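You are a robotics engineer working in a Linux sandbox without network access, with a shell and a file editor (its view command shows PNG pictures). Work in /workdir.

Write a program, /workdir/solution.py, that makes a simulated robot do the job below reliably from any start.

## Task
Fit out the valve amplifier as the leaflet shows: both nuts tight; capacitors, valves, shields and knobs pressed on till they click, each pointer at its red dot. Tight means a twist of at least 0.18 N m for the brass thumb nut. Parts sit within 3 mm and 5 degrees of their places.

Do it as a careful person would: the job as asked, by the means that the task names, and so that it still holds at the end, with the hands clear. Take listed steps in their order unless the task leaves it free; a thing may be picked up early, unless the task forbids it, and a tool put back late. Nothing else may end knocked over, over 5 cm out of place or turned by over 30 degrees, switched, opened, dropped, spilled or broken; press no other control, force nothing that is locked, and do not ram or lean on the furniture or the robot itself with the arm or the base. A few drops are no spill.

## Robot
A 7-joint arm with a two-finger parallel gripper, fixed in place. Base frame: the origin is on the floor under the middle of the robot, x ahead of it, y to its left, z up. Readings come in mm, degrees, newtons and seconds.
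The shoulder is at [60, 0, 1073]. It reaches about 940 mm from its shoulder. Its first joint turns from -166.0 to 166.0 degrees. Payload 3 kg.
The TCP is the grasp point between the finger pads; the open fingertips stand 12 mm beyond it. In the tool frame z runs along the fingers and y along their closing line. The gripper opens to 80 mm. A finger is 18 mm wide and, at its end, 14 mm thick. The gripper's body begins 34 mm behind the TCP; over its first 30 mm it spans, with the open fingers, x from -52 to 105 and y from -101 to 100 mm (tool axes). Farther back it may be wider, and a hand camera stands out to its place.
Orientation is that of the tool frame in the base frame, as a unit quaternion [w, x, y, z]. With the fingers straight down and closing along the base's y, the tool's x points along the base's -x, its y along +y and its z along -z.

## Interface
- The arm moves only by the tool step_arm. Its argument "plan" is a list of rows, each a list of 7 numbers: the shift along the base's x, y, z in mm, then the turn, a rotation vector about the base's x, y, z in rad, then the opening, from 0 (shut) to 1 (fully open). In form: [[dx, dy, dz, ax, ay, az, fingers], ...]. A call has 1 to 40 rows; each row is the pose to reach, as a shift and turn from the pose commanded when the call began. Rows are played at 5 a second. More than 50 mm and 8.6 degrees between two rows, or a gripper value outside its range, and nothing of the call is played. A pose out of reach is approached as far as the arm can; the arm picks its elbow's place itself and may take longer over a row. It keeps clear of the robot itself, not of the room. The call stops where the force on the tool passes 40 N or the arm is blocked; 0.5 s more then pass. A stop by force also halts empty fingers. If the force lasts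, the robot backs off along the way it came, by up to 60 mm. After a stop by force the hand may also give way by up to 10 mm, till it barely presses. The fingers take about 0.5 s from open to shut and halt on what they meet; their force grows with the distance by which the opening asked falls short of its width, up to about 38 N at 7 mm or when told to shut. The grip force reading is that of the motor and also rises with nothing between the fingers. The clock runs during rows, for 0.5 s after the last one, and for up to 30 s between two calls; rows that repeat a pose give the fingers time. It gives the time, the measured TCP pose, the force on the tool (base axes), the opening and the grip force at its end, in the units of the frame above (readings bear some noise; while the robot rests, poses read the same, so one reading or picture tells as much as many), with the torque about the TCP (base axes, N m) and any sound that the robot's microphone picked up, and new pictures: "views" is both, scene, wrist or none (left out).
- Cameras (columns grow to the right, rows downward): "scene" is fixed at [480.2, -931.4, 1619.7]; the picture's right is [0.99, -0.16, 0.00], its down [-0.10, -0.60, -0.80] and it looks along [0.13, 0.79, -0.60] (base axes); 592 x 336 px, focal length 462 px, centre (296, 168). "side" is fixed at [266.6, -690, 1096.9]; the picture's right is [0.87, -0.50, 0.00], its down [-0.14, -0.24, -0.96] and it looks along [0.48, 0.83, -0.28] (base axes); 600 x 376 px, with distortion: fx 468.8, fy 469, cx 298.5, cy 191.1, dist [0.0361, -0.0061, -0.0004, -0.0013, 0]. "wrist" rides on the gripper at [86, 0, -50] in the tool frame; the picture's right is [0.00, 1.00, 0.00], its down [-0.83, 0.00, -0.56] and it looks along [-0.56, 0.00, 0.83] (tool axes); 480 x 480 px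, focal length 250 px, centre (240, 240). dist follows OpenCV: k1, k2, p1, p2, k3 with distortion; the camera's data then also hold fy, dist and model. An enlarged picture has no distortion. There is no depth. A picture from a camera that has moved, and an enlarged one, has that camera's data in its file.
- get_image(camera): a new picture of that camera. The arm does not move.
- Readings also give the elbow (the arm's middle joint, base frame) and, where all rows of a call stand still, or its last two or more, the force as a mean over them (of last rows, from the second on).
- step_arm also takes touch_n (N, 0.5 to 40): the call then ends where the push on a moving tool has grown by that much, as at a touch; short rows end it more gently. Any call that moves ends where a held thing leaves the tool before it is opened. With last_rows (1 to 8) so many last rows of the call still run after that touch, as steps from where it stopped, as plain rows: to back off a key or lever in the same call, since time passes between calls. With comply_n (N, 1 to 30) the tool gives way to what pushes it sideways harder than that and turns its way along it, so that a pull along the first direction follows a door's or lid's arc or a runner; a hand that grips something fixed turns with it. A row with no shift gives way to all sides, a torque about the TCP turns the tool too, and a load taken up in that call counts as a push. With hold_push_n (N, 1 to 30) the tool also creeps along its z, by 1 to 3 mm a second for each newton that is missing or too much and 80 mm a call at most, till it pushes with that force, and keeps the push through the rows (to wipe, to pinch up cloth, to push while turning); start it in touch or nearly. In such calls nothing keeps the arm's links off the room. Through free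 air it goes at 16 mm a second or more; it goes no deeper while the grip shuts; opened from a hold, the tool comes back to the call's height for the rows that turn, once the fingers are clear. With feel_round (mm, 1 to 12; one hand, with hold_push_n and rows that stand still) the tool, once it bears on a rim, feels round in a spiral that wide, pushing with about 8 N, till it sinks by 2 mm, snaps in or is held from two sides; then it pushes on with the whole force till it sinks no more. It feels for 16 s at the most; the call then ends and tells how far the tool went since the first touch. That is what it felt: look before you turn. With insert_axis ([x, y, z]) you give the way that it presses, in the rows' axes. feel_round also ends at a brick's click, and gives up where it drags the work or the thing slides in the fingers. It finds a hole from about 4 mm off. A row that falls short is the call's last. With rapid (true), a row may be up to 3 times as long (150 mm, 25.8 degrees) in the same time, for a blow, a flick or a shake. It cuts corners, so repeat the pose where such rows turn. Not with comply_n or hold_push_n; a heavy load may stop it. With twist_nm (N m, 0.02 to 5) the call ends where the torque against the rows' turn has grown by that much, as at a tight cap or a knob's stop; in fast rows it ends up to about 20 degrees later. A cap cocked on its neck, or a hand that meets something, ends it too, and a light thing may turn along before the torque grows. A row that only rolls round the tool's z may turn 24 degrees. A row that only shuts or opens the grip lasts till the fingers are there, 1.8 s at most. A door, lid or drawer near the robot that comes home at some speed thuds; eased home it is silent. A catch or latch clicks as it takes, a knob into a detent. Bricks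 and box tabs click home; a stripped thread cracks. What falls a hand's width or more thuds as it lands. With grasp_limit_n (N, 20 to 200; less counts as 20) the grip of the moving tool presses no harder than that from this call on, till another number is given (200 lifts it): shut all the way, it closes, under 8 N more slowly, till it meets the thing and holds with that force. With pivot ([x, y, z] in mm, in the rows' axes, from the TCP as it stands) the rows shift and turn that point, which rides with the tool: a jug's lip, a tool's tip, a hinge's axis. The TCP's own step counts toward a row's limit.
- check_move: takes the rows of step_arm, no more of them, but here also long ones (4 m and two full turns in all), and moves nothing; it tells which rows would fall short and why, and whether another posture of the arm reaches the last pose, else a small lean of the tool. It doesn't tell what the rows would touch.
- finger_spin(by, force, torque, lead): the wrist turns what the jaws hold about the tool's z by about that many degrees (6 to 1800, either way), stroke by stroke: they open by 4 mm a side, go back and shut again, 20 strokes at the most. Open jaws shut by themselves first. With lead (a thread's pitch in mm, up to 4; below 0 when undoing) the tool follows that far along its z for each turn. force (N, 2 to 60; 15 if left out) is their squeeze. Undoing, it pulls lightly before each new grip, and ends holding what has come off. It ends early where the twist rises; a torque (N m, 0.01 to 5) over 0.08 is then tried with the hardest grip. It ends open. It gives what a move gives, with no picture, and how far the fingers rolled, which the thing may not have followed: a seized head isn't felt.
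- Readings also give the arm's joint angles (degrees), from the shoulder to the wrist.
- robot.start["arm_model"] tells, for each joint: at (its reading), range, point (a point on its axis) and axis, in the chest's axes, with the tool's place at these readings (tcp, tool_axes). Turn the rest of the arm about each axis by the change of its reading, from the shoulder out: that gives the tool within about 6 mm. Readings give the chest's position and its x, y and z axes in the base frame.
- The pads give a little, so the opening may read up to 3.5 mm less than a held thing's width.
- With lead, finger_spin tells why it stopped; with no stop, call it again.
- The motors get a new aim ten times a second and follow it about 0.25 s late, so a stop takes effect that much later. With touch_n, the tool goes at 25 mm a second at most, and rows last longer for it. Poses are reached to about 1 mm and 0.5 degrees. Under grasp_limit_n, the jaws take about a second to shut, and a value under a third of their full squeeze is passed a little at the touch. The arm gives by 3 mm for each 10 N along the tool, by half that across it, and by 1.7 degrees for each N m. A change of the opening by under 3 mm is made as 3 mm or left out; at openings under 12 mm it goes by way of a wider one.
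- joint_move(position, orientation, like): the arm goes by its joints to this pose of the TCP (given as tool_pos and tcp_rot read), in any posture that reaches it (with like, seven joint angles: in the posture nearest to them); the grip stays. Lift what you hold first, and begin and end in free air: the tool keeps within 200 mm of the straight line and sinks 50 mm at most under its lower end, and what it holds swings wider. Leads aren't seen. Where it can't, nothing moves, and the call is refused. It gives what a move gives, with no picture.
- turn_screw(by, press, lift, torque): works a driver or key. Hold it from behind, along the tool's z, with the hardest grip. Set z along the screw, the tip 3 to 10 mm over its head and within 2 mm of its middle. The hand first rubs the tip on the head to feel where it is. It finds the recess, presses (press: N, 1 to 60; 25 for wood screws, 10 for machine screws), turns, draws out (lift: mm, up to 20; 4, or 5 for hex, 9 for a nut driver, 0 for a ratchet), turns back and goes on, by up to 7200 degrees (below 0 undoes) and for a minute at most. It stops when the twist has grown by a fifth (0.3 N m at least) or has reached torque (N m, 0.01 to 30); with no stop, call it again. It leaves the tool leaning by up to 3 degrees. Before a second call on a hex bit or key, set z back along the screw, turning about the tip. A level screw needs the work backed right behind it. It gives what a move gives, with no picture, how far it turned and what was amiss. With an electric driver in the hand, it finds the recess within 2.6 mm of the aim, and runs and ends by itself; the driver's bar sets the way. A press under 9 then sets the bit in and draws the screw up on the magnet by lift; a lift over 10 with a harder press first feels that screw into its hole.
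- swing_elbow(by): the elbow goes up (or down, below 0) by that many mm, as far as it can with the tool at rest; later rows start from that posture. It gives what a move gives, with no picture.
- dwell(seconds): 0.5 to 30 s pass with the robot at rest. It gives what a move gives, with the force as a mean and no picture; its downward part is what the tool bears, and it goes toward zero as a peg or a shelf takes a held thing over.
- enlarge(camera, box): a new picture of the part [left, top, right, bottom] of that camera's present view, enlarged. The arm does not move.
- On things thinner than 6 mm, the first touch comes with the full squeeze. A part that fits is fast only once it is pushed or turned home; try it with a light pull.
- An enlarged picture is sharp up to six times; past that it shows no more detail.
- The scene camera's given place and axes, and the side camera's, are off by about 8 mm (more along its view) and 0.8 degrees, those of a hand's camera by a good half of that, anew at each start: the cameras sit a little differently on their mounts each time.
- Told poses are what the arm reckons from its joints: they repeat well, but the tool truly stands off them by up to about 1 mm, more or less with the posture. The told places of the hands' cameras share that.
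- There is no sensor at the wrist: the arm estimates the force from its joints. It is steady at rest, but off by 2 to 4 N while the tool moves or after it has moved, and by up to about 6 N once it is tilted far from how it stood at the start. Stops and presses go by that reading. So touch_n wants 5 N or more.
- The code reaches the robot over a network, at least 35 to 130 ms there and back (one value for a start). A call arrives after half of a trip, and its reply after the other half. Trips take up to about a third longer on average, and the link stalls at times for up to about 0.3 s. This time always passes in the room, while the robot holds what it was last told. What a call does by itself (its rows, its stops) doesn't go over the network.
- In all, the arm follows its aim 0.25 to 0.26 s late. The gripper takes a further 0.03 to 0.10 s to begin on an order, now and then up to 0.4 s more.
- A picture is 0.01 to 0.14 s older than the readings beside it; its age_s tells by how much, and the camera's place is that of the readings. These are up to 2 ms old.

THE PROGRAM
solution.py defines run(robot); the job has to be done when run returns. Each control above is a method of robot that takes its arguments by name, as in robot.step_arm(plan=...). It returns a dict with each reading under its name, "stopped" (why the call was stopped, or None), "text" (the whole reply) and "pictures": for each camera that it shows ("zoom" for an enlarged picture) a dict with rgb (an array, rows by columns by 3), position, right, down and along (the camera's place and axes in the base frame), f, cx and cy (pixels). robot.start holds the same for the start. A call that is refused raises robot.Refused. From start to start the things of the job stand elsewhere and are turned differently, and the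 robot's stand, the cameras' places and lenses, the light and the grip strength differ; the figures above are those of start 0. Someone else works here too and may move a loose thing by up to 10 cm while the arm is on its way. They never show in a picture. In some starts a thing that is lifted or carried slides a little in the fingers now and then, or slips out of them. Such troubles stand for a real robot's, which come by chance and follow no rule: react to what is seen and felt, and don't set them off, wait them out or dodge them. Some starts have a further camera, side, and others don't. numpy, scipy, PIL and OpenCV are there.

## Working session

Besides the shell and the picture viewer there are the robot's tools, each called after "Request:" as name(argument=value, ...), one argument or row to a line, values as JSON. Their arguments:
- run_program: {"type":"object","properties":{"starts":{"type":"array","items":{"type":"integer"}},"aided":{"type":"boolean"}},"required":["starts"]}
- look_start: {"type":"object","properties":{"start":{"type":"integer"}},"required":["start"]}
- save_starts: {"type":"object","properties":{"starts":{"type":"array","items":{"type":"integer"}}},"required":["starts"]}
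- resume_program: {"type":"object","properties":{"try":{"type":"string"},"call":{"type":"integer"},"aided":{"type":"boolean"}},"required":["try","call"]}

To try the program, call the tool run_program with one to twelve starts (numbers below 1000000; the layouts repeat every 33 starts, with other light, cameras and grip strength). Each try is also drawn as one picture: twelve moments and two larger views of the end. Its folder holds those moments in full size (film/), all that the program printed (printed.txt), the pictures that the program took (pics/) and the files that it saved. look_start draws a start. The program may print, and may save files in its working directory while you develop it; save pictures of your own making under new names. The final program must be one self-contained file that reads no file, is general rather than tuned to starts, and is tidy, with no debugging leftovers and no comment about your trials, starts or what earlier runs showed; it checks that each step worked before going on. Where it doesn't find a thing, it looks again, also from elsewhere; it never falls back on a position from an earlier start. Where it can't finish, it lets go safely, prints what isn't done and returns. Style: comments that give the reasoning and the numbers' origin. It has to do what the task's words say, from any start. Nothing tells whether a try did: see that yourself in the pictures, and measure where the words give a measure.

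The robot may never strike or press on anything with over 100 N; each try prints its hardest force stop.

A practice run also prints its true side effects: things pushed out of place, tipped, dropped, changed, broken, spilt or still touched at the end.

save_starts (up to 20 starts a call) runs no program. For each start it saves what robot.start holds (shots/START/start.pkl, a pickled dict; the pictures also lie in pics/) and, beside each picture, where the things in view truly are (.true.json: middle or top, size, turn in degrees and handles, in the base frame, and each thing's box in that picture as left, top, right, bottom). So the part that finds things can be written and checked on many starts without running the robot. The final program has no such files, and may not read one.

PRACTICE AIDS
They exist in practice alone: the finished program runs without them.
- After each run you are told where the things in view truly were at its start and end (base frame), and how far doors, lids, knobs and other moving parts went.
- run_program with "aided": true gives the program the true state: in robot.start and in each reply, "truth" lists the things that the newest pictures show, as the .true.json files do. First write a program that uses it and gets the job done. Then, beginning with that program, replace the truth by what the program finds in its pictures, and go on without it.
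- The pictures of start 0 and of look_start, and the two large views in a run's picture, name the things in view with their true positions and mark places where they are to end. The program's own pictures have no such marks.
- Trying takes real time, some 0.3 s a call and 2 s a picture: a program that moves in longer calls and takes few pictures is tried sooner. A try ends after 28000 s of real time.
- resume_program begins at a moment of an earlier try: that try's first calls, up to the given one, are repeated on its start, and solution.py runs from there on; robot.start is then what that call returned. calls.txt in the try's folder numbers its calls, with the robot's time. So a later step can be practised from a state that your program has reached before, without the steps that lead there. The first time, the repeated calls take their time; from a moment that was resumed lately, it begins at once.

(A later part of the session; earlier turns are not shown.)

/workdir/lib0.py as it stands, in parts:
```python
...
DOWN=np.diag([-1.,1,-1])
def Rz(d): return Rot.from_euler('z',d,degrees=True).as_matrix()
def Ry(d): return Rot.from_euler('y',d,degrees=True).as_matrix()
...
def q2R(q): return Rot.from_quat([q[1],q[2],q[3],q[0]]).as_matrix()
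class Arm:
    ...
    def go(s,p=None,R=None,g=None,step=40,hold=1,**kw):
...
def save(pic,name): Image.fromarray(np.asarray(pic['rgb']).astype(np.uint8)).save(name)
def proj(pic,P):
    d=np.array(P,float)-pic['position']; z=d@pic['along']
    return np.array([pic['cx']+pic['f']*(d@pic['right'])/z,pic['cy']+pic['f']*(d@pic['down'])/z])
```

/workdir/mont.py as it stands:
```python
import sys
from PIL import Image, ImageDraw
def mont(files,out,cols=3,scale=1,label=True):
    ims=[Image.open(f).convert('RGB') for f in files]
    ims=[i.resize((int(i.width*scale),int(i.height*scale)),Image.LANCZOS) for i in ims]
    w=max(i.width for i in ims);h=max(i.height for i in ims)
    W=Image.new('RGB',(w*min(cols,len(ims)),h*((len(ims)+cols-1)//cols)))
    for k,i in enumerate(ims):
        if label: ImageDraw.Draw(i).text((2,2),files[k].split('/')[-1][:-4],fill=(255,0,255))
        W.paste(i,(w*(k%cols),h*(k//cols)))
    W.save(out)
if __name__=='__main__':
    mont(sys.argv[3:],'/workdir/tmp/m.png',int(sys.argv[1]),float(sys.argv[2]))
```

View /workdir/tmp/m1.png

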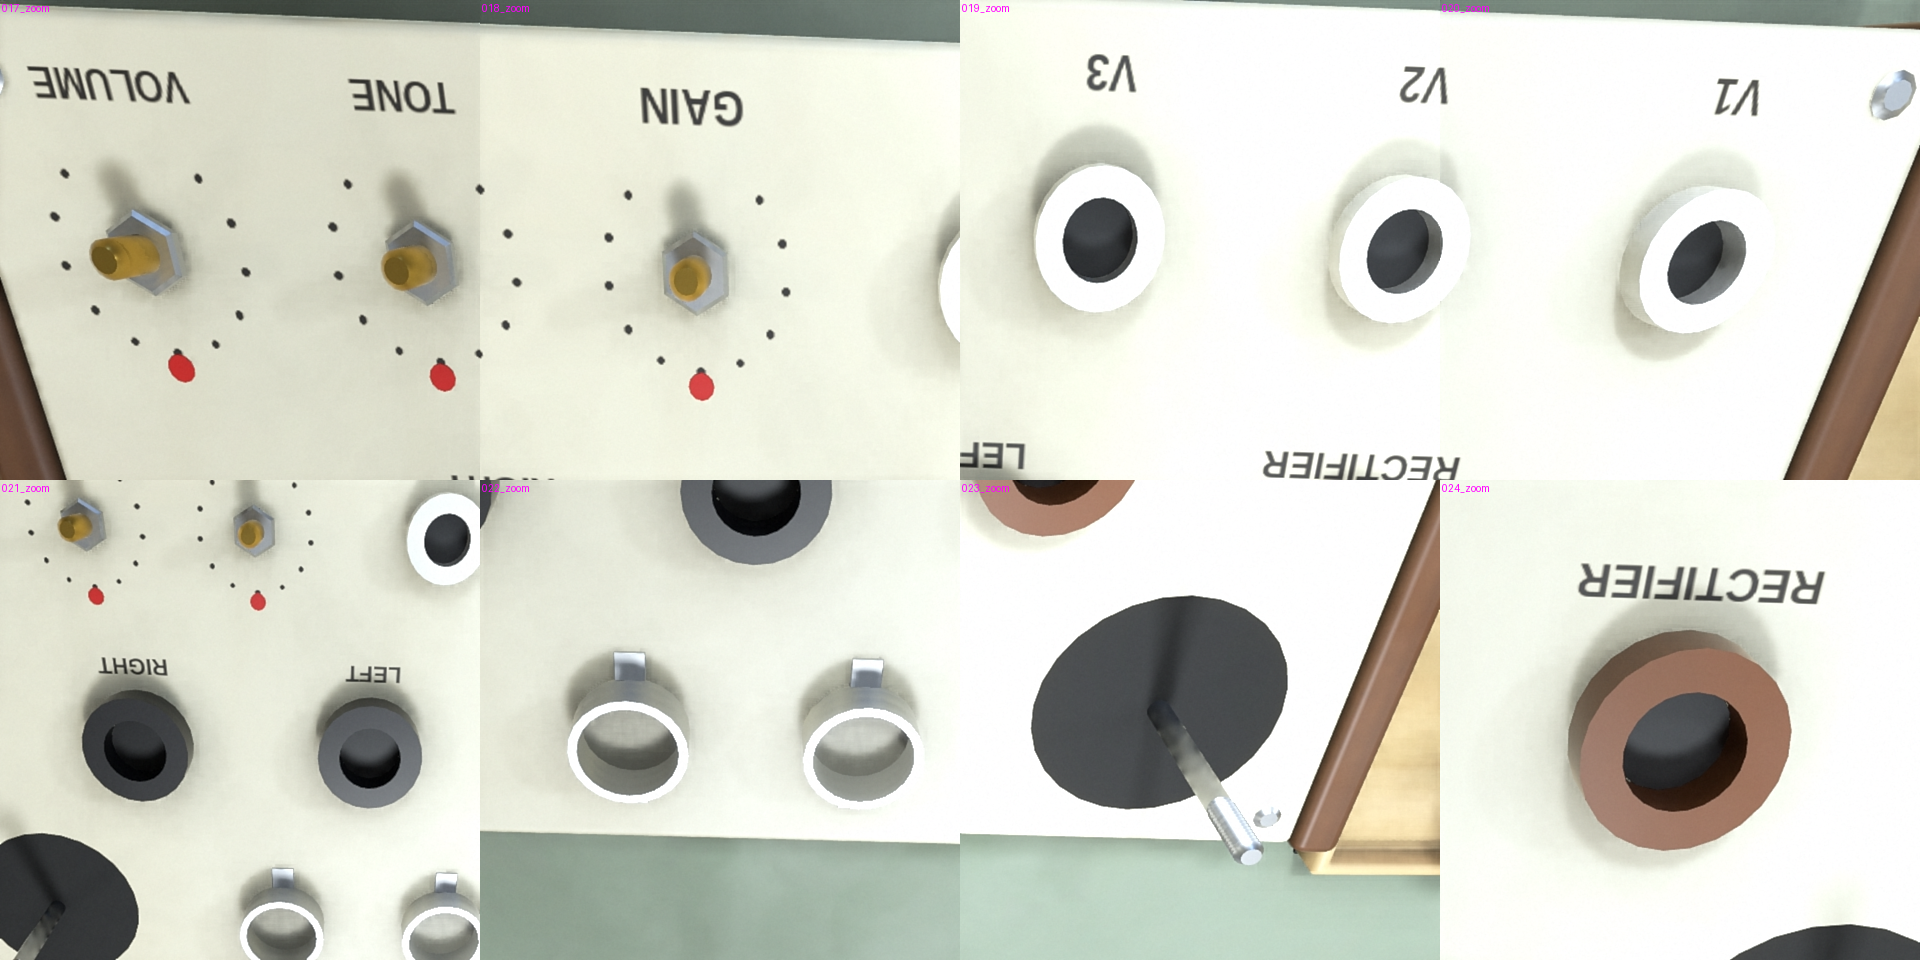

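View /workdir/tmp/m.png

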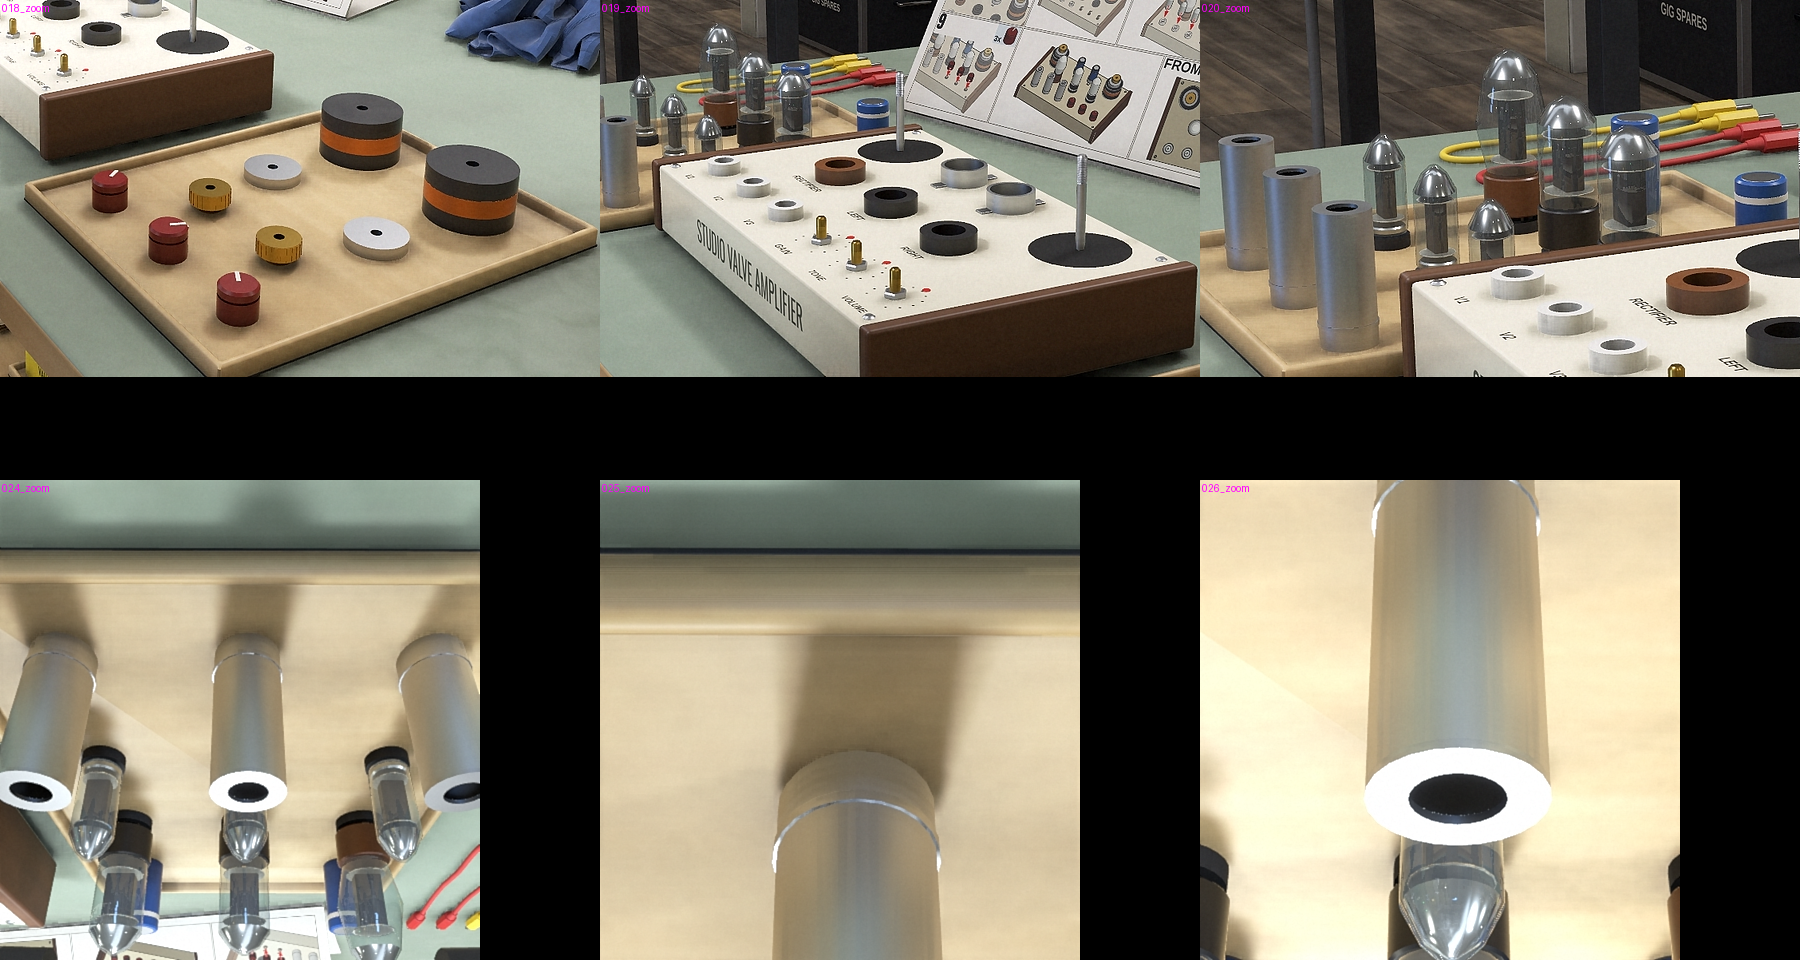

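```bash
cd /workdir; F=($(ls runs/005_start0/pics/*_zoom.png)); python3 mont.py 3 1 ${F[@]:0:7} runs/005_start0/pics/011_wrist.png
```

```text
(no output)
```

View /workdir/tmp/m.png

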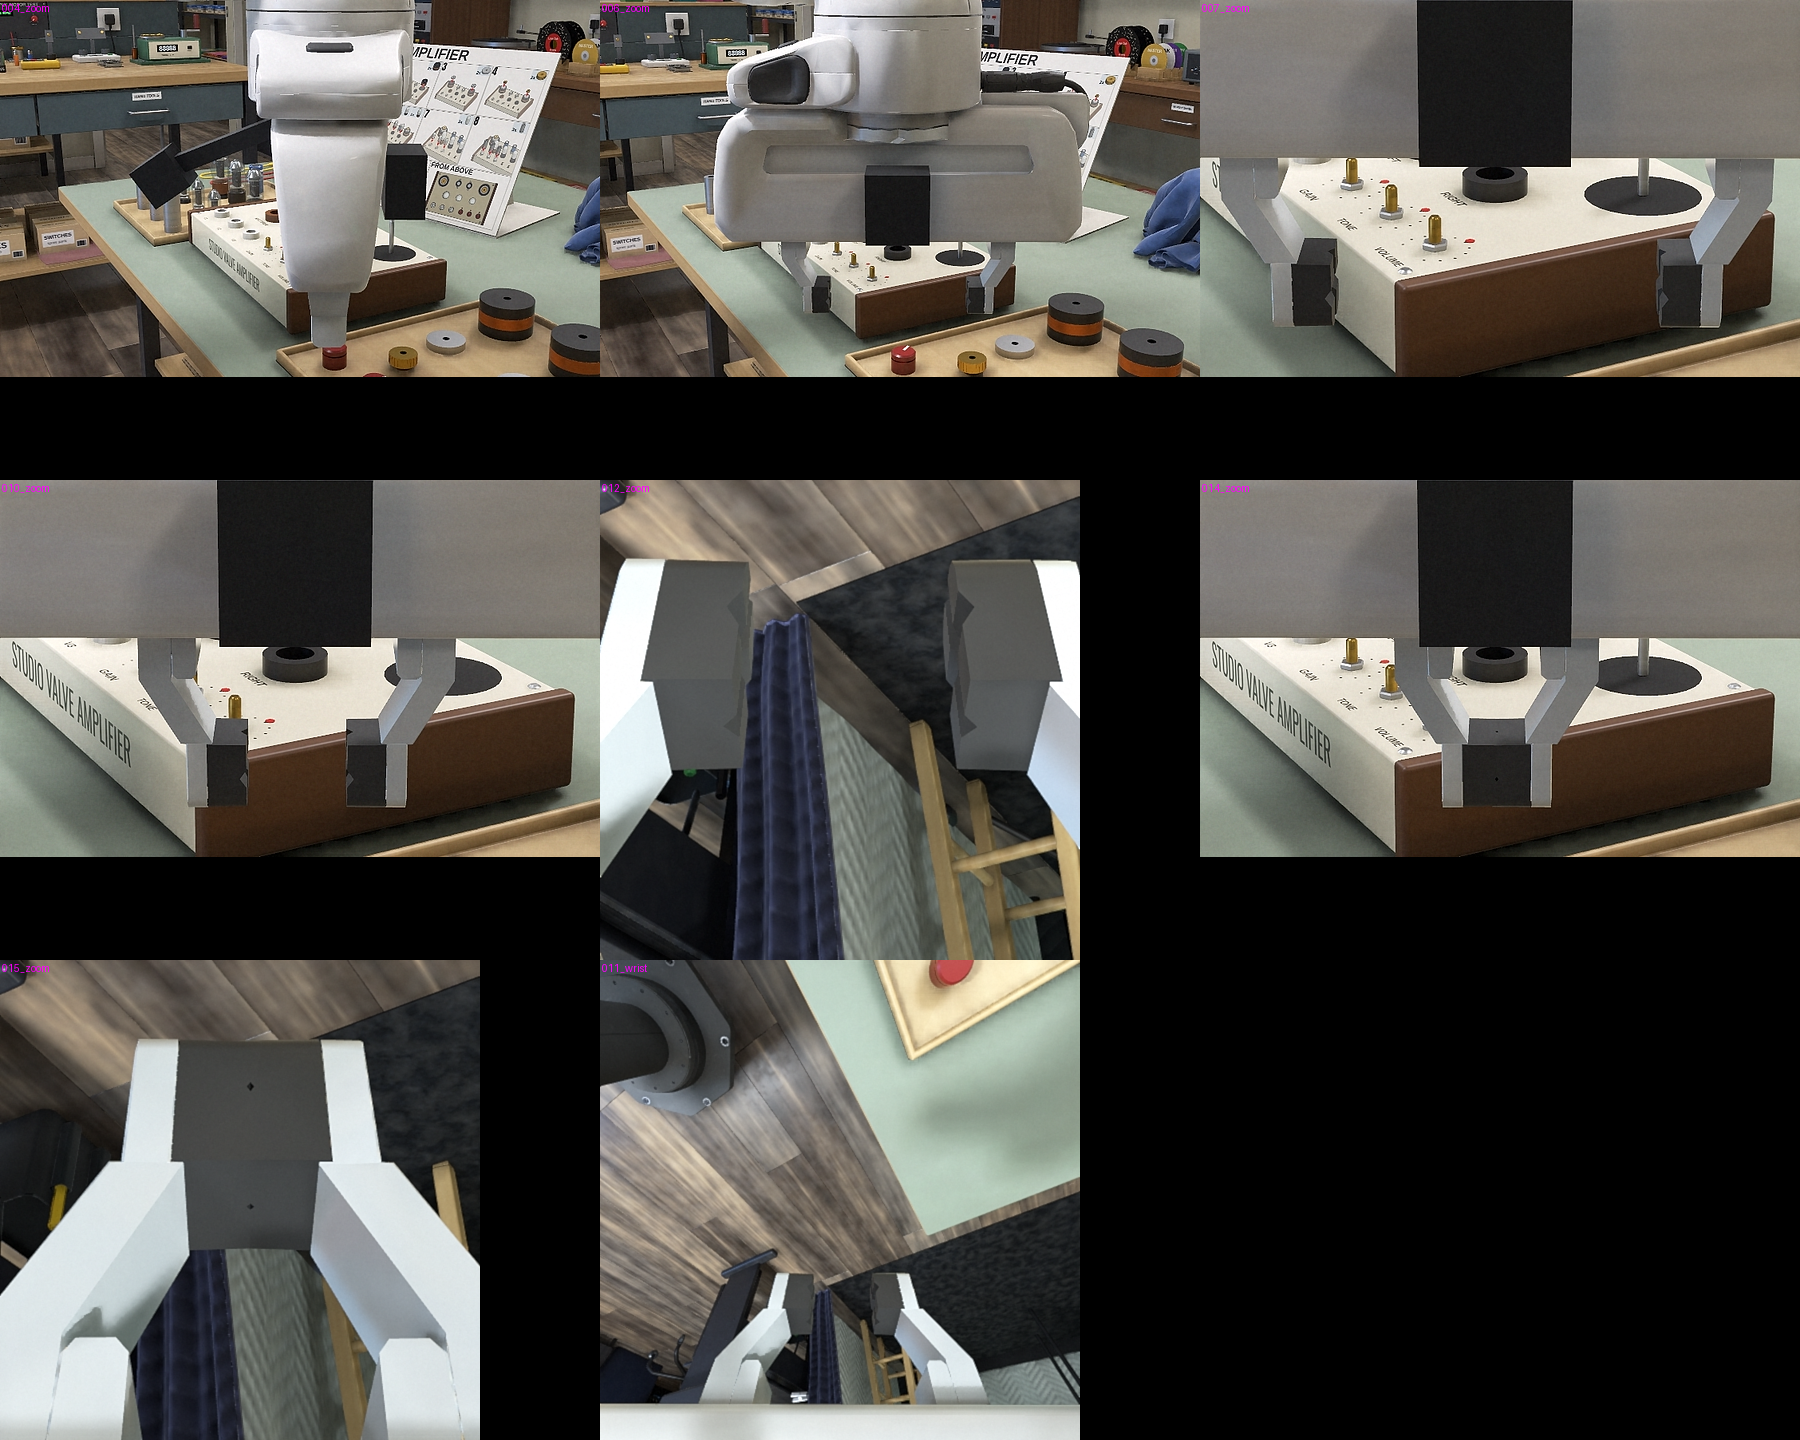

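```bash
cd /workdir; cat > tmp/a.py <<'E'
import pickle,json,numpy as np
exec(open('lib0.py').read())
for s in range(0,33,3):
    d=pickle.load(open(f'shots/{s}/start.pkl','rb')); w=d['pictures']['wrist']
    R=np.array(d['arm_model']['tool_axes']).T; R2=q2R(d['tcp_rot'])
    print(s,(R2.T@(w['position']-d['tool_pos'])).round(2),(R.T@w['along']).round(4),(R.T@w['right']).round(4),d['tcp_rot'])
p=json.load(open('runs/003_start0/pics/004_wrist.json'))
def bp(p,u,v,z):
    d=np.array(p['along'])+np.array(p['right'])*(u-p['cx'])/p['f']+np.array(p['down'])*(v-p['cy'])/p['f']
    return np.array(p['position'])+d*(z-p['position'][2])/d[2]
for n,(x,y,z) in dict(r1=(805,162,790),r2=(881,164,790),r3=(958,167,790),v3=(1046,137,798),v2=(1135,140,798),v1=(1221,143,798),R=(902,238,800),L=(1010,240,800),rec=(1120,243,800),c1=(969,322,802),c2=(1044,324,802),p1=(864,310,790),p2=(1149,315,790),s1=(744,76,790),s2=(1279,93,790)).items():
    P=bp(p,(x-672)/1.4,y/1.4,z)
    print(n,(Rz(2)@(P-[698,122,0])).round(1))
E
python3 tmp/a.py
```

```text
0 [ 84.5   -0.36 -50.2 ] [-5.615e-01 -5.000e-04  8.276e-01] [-1.7e-03  1.0e+00 -5.0e-04] [0.0, -0.002, 1.0, -0.001]
3 [ 87.3   0.9 -50.1] [-5.613e-01  7.000e-04  8.276e-01] [2.1e-03 1.0e+00 4.0e-04] [0.0, 0.0, 1.0, 0.0]
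6 [ 87.9   0.2 -50.2] [-5.611e-01 -5.000e-04  8.277e-01] [5.e-04 1.e+00 1.e-03] [0.0, 0.0, 1.0, 0.0]
9 [ 87.4    0.43 -50.3 ] [-5.617e-01  1.000e-04  8.273e-01] [8.e-04 1.e+00 4.e-04] [0.0, 0.001, 1.0, 0.0]
12 [ 86.4    1.33 -50.2 ] [-5.626e-01 -5.000e-04  8.267e-01] [-8.e-04  1.e+00 -0.e+00] [0.0, 0.001, 1.0, 0.0]
15 [ 85.5   -1.47 -49.9 ] [-0.5614 -0.0009  0.8275] [-9.e-04  1.e+00  6.e-04] [0.0, 0.001, 1.0, 0.001]
18 [ 85.1    0.63 -50.1 ] [-5.625e-01  6.000e-04  8.269e-01] [-9.0e-04  1.0e+00 -1.2e-03] [0.0, 0.001, 1.0, 0.001]
21 [ 86.8   -1.37 -50.27] [-0.5624 -0.0011  0.8269] [0.     1.     0.0014] [0.001, 0.001, 1.0, 0.0]
24 [ 85.3    0.53 -50.1 ] [-5.621e-01  3.000e-04  8.271e-01] [-7.e-04  1.e+00 -8.e-04] [0.0, 0.001, 1.0, 0.0]
27 [ 87.4   -1.23 -50.  ] [-5.625e-01  6.000e-04  8.269e-01] [ 6.e-04  1.e+00 -3.e-04] [0.0, -0.001, 1.0, 0.0]
30 [ 84.6   -0.67 -50.3 ] [-0.5625 -0.0011  0.8269] [-1.8e-03  1.0e+00  2.0e-04] [0.0, 0.001, 1.0, 0.0]
r1 [ -45.8 -126.5  790. ]
r2 [-46.2 -79.9 790. ]
r3 [-46.  -32.3 790. ]
v3 [-64.6  20.1 798. ]
v2 [-64.7  71.9 798. ]
v1 [-64.8 122.5 798. ]
R [ -3.2 -70.5 800. ]
L [ -4.    1.4 800. ]
rec [ -4.2  75.6 800. ]
c1 [ 60.3 -27.7 802. ]
c2 [ 60.4  29.9 802. ]
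p1 [  59.  -111.2  790. ]
p2 [ 57.1 114.7 790. ]
s1 [ -87.8 -147.3  790. ]
s2 [-89.7 150.4 790. ]
```

```bash
cd /workdir; cat > solution.py <<'E'
exec(open('/workdir/lib0.py').read())
import pickle
def run(robot):
    a=Arm(robot); log=[]
    C=np.array([698,122,790.]); Rc=Rz(-2)
    def view(target,yaw,h,back=0,tilt=0,zoom=(),full=True):
        # camera axis through the target, TCP h above it
        R=Rz(yaw)@Ry(tilt)@DOWN
        cam=R@np.array([86,0,-50.]); al=R@np.array([-.56,0,.83])
        d=(h+cam[2])/-al[2]
        p=np.array(target)-al*d-cam+Rz(yaw)@np.array([back,0,0])
        a.go(p,R,hold=3)
        r=robot.get_image(camera='wrist'); pic=r['pictures']['wrist']
        log.append(dict(p=a.last['tool_pos'],q=a.last['tcp_rot'],j=a.last['joint angles'],pic=pic,kind='full',cmd=(a.p,a.R)))
        for P,w in zoom:
            u=proj(pic,P); x=int(np.clip(u[0]-w,0,480-2*w)); y=int(np.clip(u[1]-w,0,480-2*w))
            z=robot.enlarge(camera='wrist',box=[x,y,x+2*w,y+2*w])['pictures']['zoom']
            log.append(dict(p=a.last['tool_pos'],q=a.last['tcp_rot'],j=a.last['joint angles'],pic=z,kind='zoom',cmd=(a.p,a.R)))
    W=lambda x,y,z=0: C+Rc@np.array([x,y,z])
    K=W(-64,-78)
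    allz=[(W(-64,-78),70),(W(-64,72),70),(W(30,-75),75),(W(30,75),75)]
    a.go([600,200,1044])
    for yaw,h,back,tilt in [(0,150,60,0),(60,150,60,0),(-60,150,60,0),(-120,150,60,0),(110,150,60,0),(0,220,120,0),(0,130,0,0),(-30,130,30,20),(-170,150,60,0)]:
        view(W(0,0),yaw,h,back,tilt,allz)
    for yaw in (-90,0,90):
        view(K,yaw,85,30,0,[(K,110)])
    a.go(a.p+[0,0,120])
    pickle.dump(log,open('cal.pkl','wb'))
E
```

```text
(no output)
```

Request:
run_program(
  starts=[0],
)

```text
start 0: the program ran to its end; ended at 38 s after 65 calls; force stops 1, the hardest at 49 N; side effects: none; picture: runs/006_start0/film.png
truly, at the start (base frame, mm): amplifier chassis middle [698.0, 122.0, 794.0], turned -92.0 degrees; ring transformer middle [799.0, -148.0, 763.0], turned -91.0 degrees; clamp disc middle [719.0, -147.0, 749.0], turned -91.0 degrees; ring transformer middle [798.0, -252.0, 763.0], turned -91.0 degrees; clamp disc middle [718.0, -251.0, 749.0], turned -91.0 degrees; small valve middle [666.0, 502.0, 773.0], turned -90.0 degrees; valve shield middle [598.0, 502.0, 776.0], turned -90.0 degrees; small valve middle [666.0, 430.0, 773.0], turned -90.0 degrees; valve shield middle [598.0, 430.0, 776.0], turned -90.0 degrees; small valve middle [666.0, 358.0, 773.0], turned -90.0 degrees; valve shield middle [598.0, 358.0, 776.0], turned -90.0 degrees; rectifier valve middle [734.0, 502.0, 791.0], turned -90.0 degrees; power valve middle [734.0, 430.0, 786.0], turned -90.0 degrees; power valve middle [734.0, 358.0, 786.0], turned -90.0 degrees; can capacitor middle [802.0, 502.0, 770.0], turned -90.0 degrees; can capacitor middle [802.0, 358.0, 770.0], turned -90.0 degrees
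truly, at the end (base frame, mm): amplifier chassis middle [697.0, 122.0, 794.0], turned -92.0 degrees; ring transformer middle [799.0, -148.0, 763.0], turned -91.0 degrees; clamp disc middle [719.0, -147.0, 749.0], turned -91.0 degrees; ring transformer middle [798.0, -252.0, 763.0], turned -91.0 degrees; clamp disc middle [718.0, -251.0, 749.0], turned -91.0 degrees; small valve middle [666.0, 502.0, 773.0], turned -90.0 degrees; valve shield middle [598.0, 502.0, 776.0], turned -90.0 degrees; small valve middle [666.0, 430.0, 773.0], turned -90.0 degrees; valve shield middle [598.0, 430.0, 776.0], turned -90.0 degrees; small valve middle [666.0, 358.0, 773.0], turned -90.0 degrees; valve shield middle [598.0, 358.0, 776.0], turned -90.0 degrees; rectifier valve middle [734.0, 502.0, 791.0], turned -90.0 degrees; power valve middle [734.0, 430.0, 786.0], turned -90.0 degrees; power valve middle [734.0, 358.0, 786.0], turned -90.0 degrees; can capacitor middle [802.0, 502.0, 770.0], turned -90.0 degrees; can capacitor middle [802.0, 358.0, 770.0], turned -90.0 degrees
```

```bash
cd /workdir; ls runs/006_start0; cat runs/006_start0/calls.txt | grep -v -e enlarge -e get_im; python3 - <<'E'
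import pickle,numpy as np
exec(open('lib0.py').read())
L=pickle.load(open('runs/006_start0/cal.pkl','rb'))
for e in L:
    if e['kind']=='full':
        w=e['pic'];R=q2R(e['q'])
        print(e['p'],(np.array(e['p'])-e['cmd'][0]).round(1),np.degrees(Rot.from_matrix(R@e['cmd'][1].T).as_rotvec()).round(2),(R.T@(w['position']-e['p'])).round(2),(R.T@w['along']).round(4),e['j'])
E
python3 mont.py 4 1 runs/006_start0/pics/*_wrist.png
```

```text
cal.pkl
calls.txt
film
film.png
pics
printed.txt
solution.py
1 2.2 s step_arm
2 4.4 s step_arm
8 7.9 s step_arm
14 12.7 s step_arm
20 16.1 s step_arm
26 18.5 s step_arm
32 19.9 s step_arm
38 22.3 s step_arm
44 23.8 s step_arm
50 25.1 s step_arm
56 28.8 s step_arm
59 32.2 s step_arm
62 36.1 s step_arm
65 37.8 s step_arm
[709.5, 121.9, 939.8] [ 0.4 -0.1 -0.2] [0.   0.   0.23] [ 84.9   -0.56 -50.2 ] [-0.5611 -0.001   0.8278] [22.4, 28.0, -13.3, 100.2, 7.8, 52.8, 5.6]
[703.4, 131.2, 940.0] [-0.1 -0.4  0. ] [-0.1  -0.06  0.  ] [ 85.73  -1.28 -50.01] [-5.612e-01  2.000e-04  8.276e-01] [15.9, 26.7, -4.9, 101.4, 2.6, 52.0, -50.1]
[703.3, 112.2, 940.4] [-0.2 -0.2  0.4] [ 0.1  -0.06 -0.  ] [ 85.3    1.03 -49.71] [-0.5624 -0.0009  0.8268] [32.0, 28.3, -24.9, 102.1, 14.6, 52.6, 60.8]
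[692.5, 112.5, 939.9] [ 0.   0.1 -0.1] [-0.02  0.26  0.1 ] [ 86.61   1.39 -49.92] [-0.5618 -0.0011  0.8273] [40.8, 28.9, -34.4, 104.3, 20.0, 53.2, 117.4]
[692.5, 117.8, 941.4] [ -1.7 -14.6   1.4] [ -0.26  -0.14 102.52] [ 87.02   1.57 -49.21] [-0.5633 -0.0033  0.8263] [70.4, 90.5, -99.4, 99.2, 89.1, 99.1, 118.7]
[692.9, 115.9, 940.0] [-28.9  -6.1 -70. ] [   0.15   -0.   -147.59] [ 87.29   1.13 -49.93] [-0.5636 -0.0026  0.826 ] [70.1, 90.3, -99.2, 99.0, 89.0, 99.1, 118.7]
[633.3, 115.8, 849.7] [-29.3  -6.2 -70.3] [   0.15   -0.   -147.59] [ 87.15   1.16 -49.93] [-0.5635 -0.0021  0.8262] [80.4, 81.6, -83.7, 113.5, 84.8, 80.9, 115.3]
[641.1, 114.9, 850.4] [-93.5  14.  -69.6] [ -26.17    1.86 -118.99] [ 87.08   1.23 -49.78] [-0.5643 -0.0032  0.8256] [78.3, 91.9, -89.6, 110.2, 91.1, 92.3, 119.1]
[641.1, 114.4, 850.1] [-46.   -5.7 -89.9] [ 0.85  2.15 19.07] [ 87.24   0.67 -50.3 ] [-0.5627 -0.001   0.8266] [78.3, 92.0, -89.6, 110.2, 91.2, 92.4, 119.0]
[598.1, 24.5, 802.1] [0. 0. 0.] [0. 0. 0.] [ 85.65   1.46 -50.09] [-0.5633 -0.0051  0.8262] [77.2, 78.1, -76.4, 123.7, 89.0, 69.9, 27.1]
[656.3, 46.5, 875.3] [0.1 0.2 0.3] [-0.34  0.11  0.11] [ 84.8   -0.53 -50.03] [-0.5624 -0.0011  0.8268] [71.3, 74.1, -82.2, 110.9, 77.2, 77.1, -37.1]
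[631.7, 71.8, 875.5] [0.4 0.6 0.5] [-0.   -0.65  0.32] [ 86.41  -1.28 -49.99] [-0.5627 -0.001   0.8266] [76.6, 66.7, -79.5, 116.5, 73.3, 70.4, -125.3]
```

View /workdir/runs/006_start0/film.png

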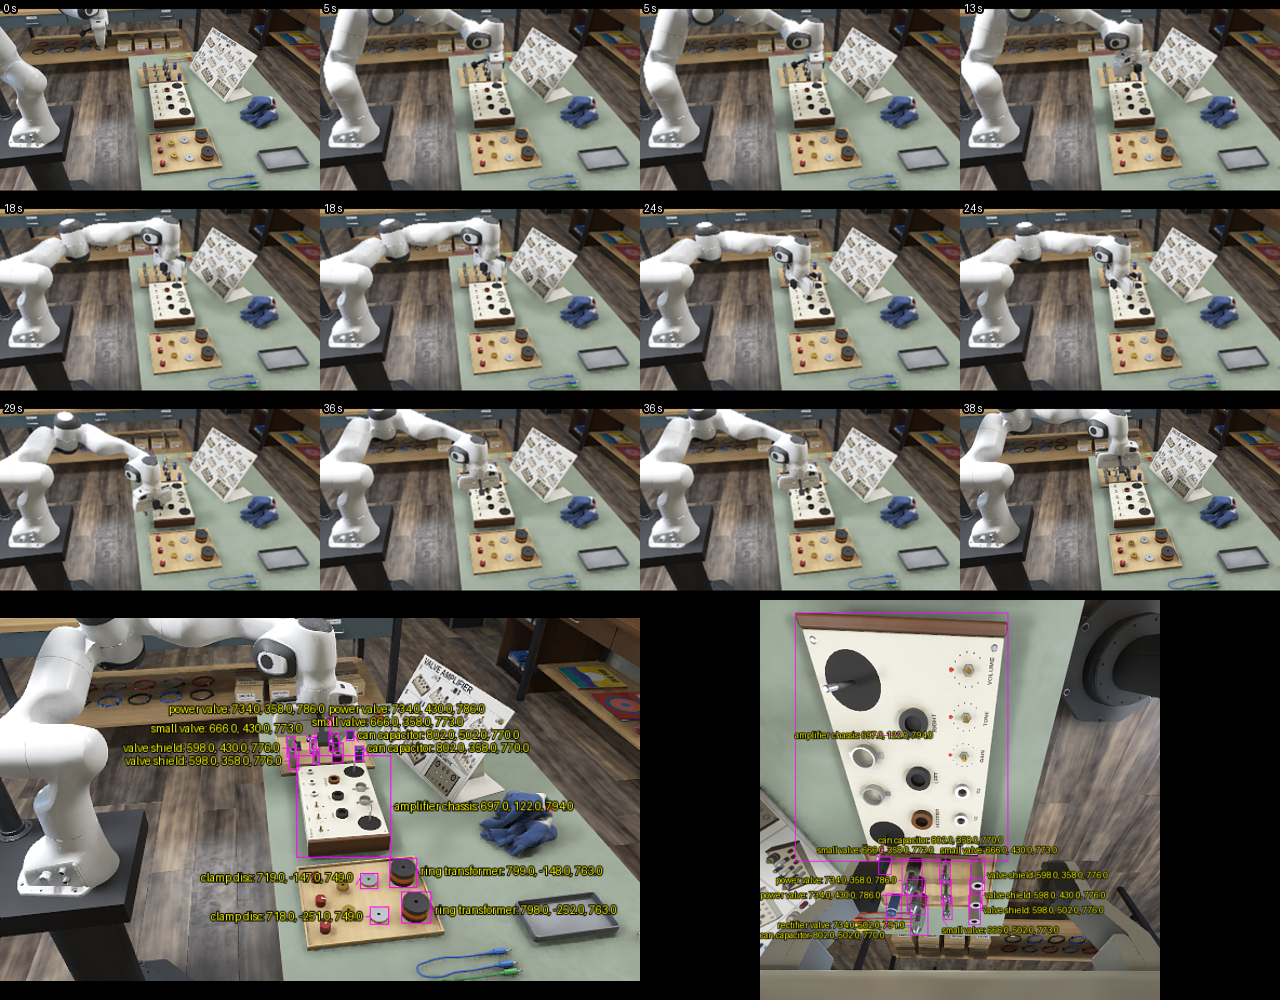

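```bash
cd /workdir; cat > vis0.py <<'E'
import numpy as np, cv2, pickle
from scipy.spatial.transform import Rotation as Rot
from scipy.optimize import least_squares
from scipy import ndimage as ndi
exec(open('/workdir/lib0.py').read())
MOUNT_P=np.array([86.,0,-50])
_a=np.array([-0.562,0,0.8271]);_a/=np.linalg.norm(_a)
MOUNT_R=np.array([[0,1,0],np.cross(_a,[0,1,0]),_a]).T   # columns right, down, along in tool
def camR(pic):
    M=np.array([pic['right'],pic['down'],pic['along']],float).T
    u,_,v=np.linalg.svd(M); return u@v
class View:
    def __init__(s,pic,cal=np.zeros(6),fs=1.0):
        s.pic=pic; s.rgb=np.asarray(pic['rgb']); s.f0,s.cx,s.cy=pic['f'],pic['cx'],pic['cy']
        s.R0=camR(pic); s.p0=np.array(pic['position'],float); s.set(cal,fs)
    def set(s,cal,fs=1.0):
        s.R=s.R0@Rot.from_rotvec(cal[3:6]).as_matrix(); s.p=s.p0+s.R0@cal[:3]; s.f=s.f0*fs
    def proj(s,P):
        d=(np.asarray(P,float)-s.p)@s.R
        return np.stack([s.cx+s.f*d[...,0]/d[...,2]-.5,s.cy+s.f*d[...,1]/d[...,2]-.5],-1)
    def back(s,uv,z):
        uv=np.asarray(uv,float)
        d=np.stack([(uv[...,0]+.5-s.cx)/s.f,(uv[...,1]+.5-s.cy)/s.f,np.ones(uv.shape[:-1])],-1)@s.R.T
        return s.p+d*((z-s.p[2])/d[...,2])[...,None]
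    def sample(s,P,img=None):
        uv=s.proj(P).astype(np.float32)
        return cv2.remap(s.rgb if img is None else img,uv[...,0],uv[...,1],cv2.INTER_LINEAR)
def ortho(v,C,yaw,xr,yr,res,z=0):
    X,Y=np.meshgrid(np.arange(xr[0],xr[1],res),np.arange(yr[0],yr[1],res),indexing='ij')
    P=np.stack([X,Y,0*X+z],-1)@Rz(yaw).T+C
    return v.sample(P)
E
cat > tmp/a.py <<'E'
exec(open('/workdir/vis0.py').read())
L=pickle.load(open('runs/006_start0/cal.pkl','rb'))
ims=[]
for k in (1,6,11,16):
    v=View(L[k]['pic'])
    ims.append(ortho(v,np.array([698,122,790.]),-2,(-105,-25),(-165,5),0.2))
Image.fromarray(np.vstack([np.hstack(ims[:2]),np.hstack(ims[2:])])).save('tmp/m.png')
E
python3 tmp/a.py
```

```text
(no output)
```

View /workdir/tmp/m.png

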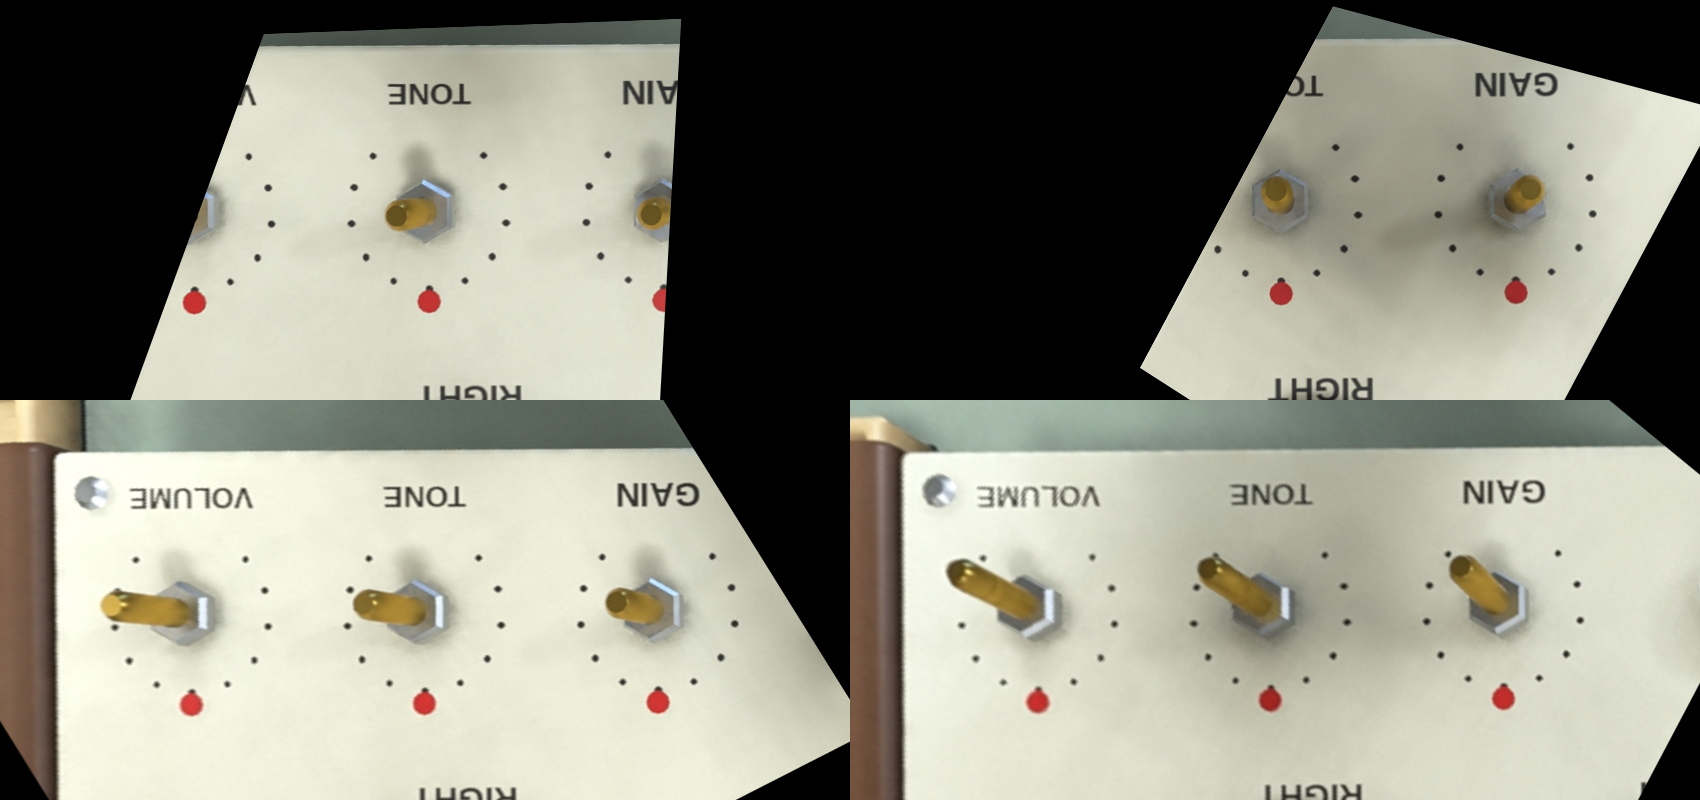

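```bash
cd /workdir; cat >> lib0.py <<'E'
class Arm2:
    def __init__(s,robot):
        s.r=robot; s.last=robot.start; s.g=robot.start['finger_gap']/80; s.yaw=0; s.upd(robot.start)
    def upd(s,r):
        s.last=r; s.p=np.array(r['tool_pos'],float); s.R=q2R(r['tcp_rot'])
        M=s.R@DOWN.T; y=np.degrees(np.arctan2(M[1,0]-M[0,1],M[0,0]+M[1,1]))
        s.yaw=y if -135<y else y+360
        return r
    def go(s,p=None,yaw=None,tilt=0,g=None,step=40,hold=1,**kw):
        p=s.p if p is None else np.array(p,float); yaw=s.yaw if yaw is None else yaw
        if g is not None: s.g=g
        d=p-s.p
        lean0=Rot.from_matrix(Rz(-s.yaw)@s.R@DOWN.T).as_rotvec(); lean1=np.radians([0,tilt,0])
        n=max(1,math.ceil(np.linalg.norm(d)/step),math.ceil((abs(yaw-s.yaw)+np.degrees(np.linalg.norm(lean1-lean0)))/8))
        rows=[]
        for k in range(1,n+1):
            t=k/n; R=Rz(s.yaw+t*(yaw-s.yaw))@Rot.from_rotvec(lean0+t*(lean1-lean0)).as_matrix()@DOWN
            rows.append([*(d*t),*Rot.from_matrix(R@s.R.T).as_rotvec(),s.g])
        rows+=[rows[-1]]*hold
        return s.upd(s.r.step_arm(plan=[[float(x) for x in w] for w in rows],**kw))
    def rel(s,rows,**kw):
        return s.upd(s.r.step_arm(plan=[[float(x) for x in w]+[0.]*(6-len(w))+[s.g] for w in rows],**kw))
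E
cat > solution.py <<'E'
exec(open('/workdir/lib0.py').read())
import pickle
def run(robot):
    a=Arm2(robot); log=[]
    C=np.array([698,122,790.]); Rc=Rz(-2)
    def view(tag,target,yaw,h,back=0,tilt=0,zoom=()):
        R=Rz(yaw)@Ry(tilt)@DOWN
        cam=R@np.array([86,0,-50.]); al=R@np.array([-.56,0,.83])
        d=(h+cam[2])/-al[2]
        p=np.array(target)-al*d-cam+Rz(yaw)@np.array([back,0,0])
        e=[]
        for k in range(3):
            a.go(p,yaw,tilt,hold=1); e.append(((a.p-p).round(1).tolist(),np.degrees(Rot.from_matrix(a.R@R.T).as_rotvec()).round(1).tolist()))
        print(e,a.last['joint angles'])
        r=robot.get_image(camera='wrist'); pic=r['pictures']['wrist']
        b=dict(tag=tag,p=a.last['tool_pos'],q=a.last['tcp_rot'],j=a.last['joint angles'])
        log.append(dict(b,pic=pic,kind='full'))
        for P,w in zoom:
            u=proj(pic,P); x=int(np.clip(u[0]-w,0,480-2*w)); y=int(np.clip(u[1]-w,0,480-2*w))
            z=robot.enlarge(camera='wrist',box=[x,y,x+2*w,y+2*w])['pictures']['zoom']
            log.append(dict(b,pic=z,kind='zoom'))
    W=lambda x,y,z=0: C+Rc@np.array([x,y,z])
    allz=[(W(-64,-78),100),(W(-64,72),100),(W(30,-75,20),100),(W(30,75,20),100)]
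    a.go([600,200,1044])
    for yaw,h,back,tilt in [(0,150,60,0),(-70,150,60,0),(0,220,120,0),(0,130,0,0),(60,150,60,0),(120,150,60,0),(180,150,60,0),(90,130,0,-15)]:
        view('c',W(0,0),yaw,h,back,tilt,allz)
    a.go([700,122,1000],0)
    for yaw,h,back,tilt in [(0,150,60,0),(-70,130,0,0),(90,130,0,0),(0,100,-20,-20)]:
        view('t',[700,-200,750],yaw,h,back,tilt,[([770,-150,760],70),([770,-250,760],70),([620,-165,755],90),([620,-235,755],90)])
    a.go([700,122,1000],0)
    for yaw,h,back,tilt in [(0,200,60,0),(-60,200,0,0),(90,170,0,0),(20,150,-20,-25)]:
        view('r',[700,430,750],yaw,h,back,tilt,[([770,380,780],70),([770,480,780],70),([630,380,775],80),([630,480,775],80)])
    a.go(a.p+[0,0,100])
    pickle.dump(log,open('cal.pkl','wb'))
E
```

```text
(no output)
```

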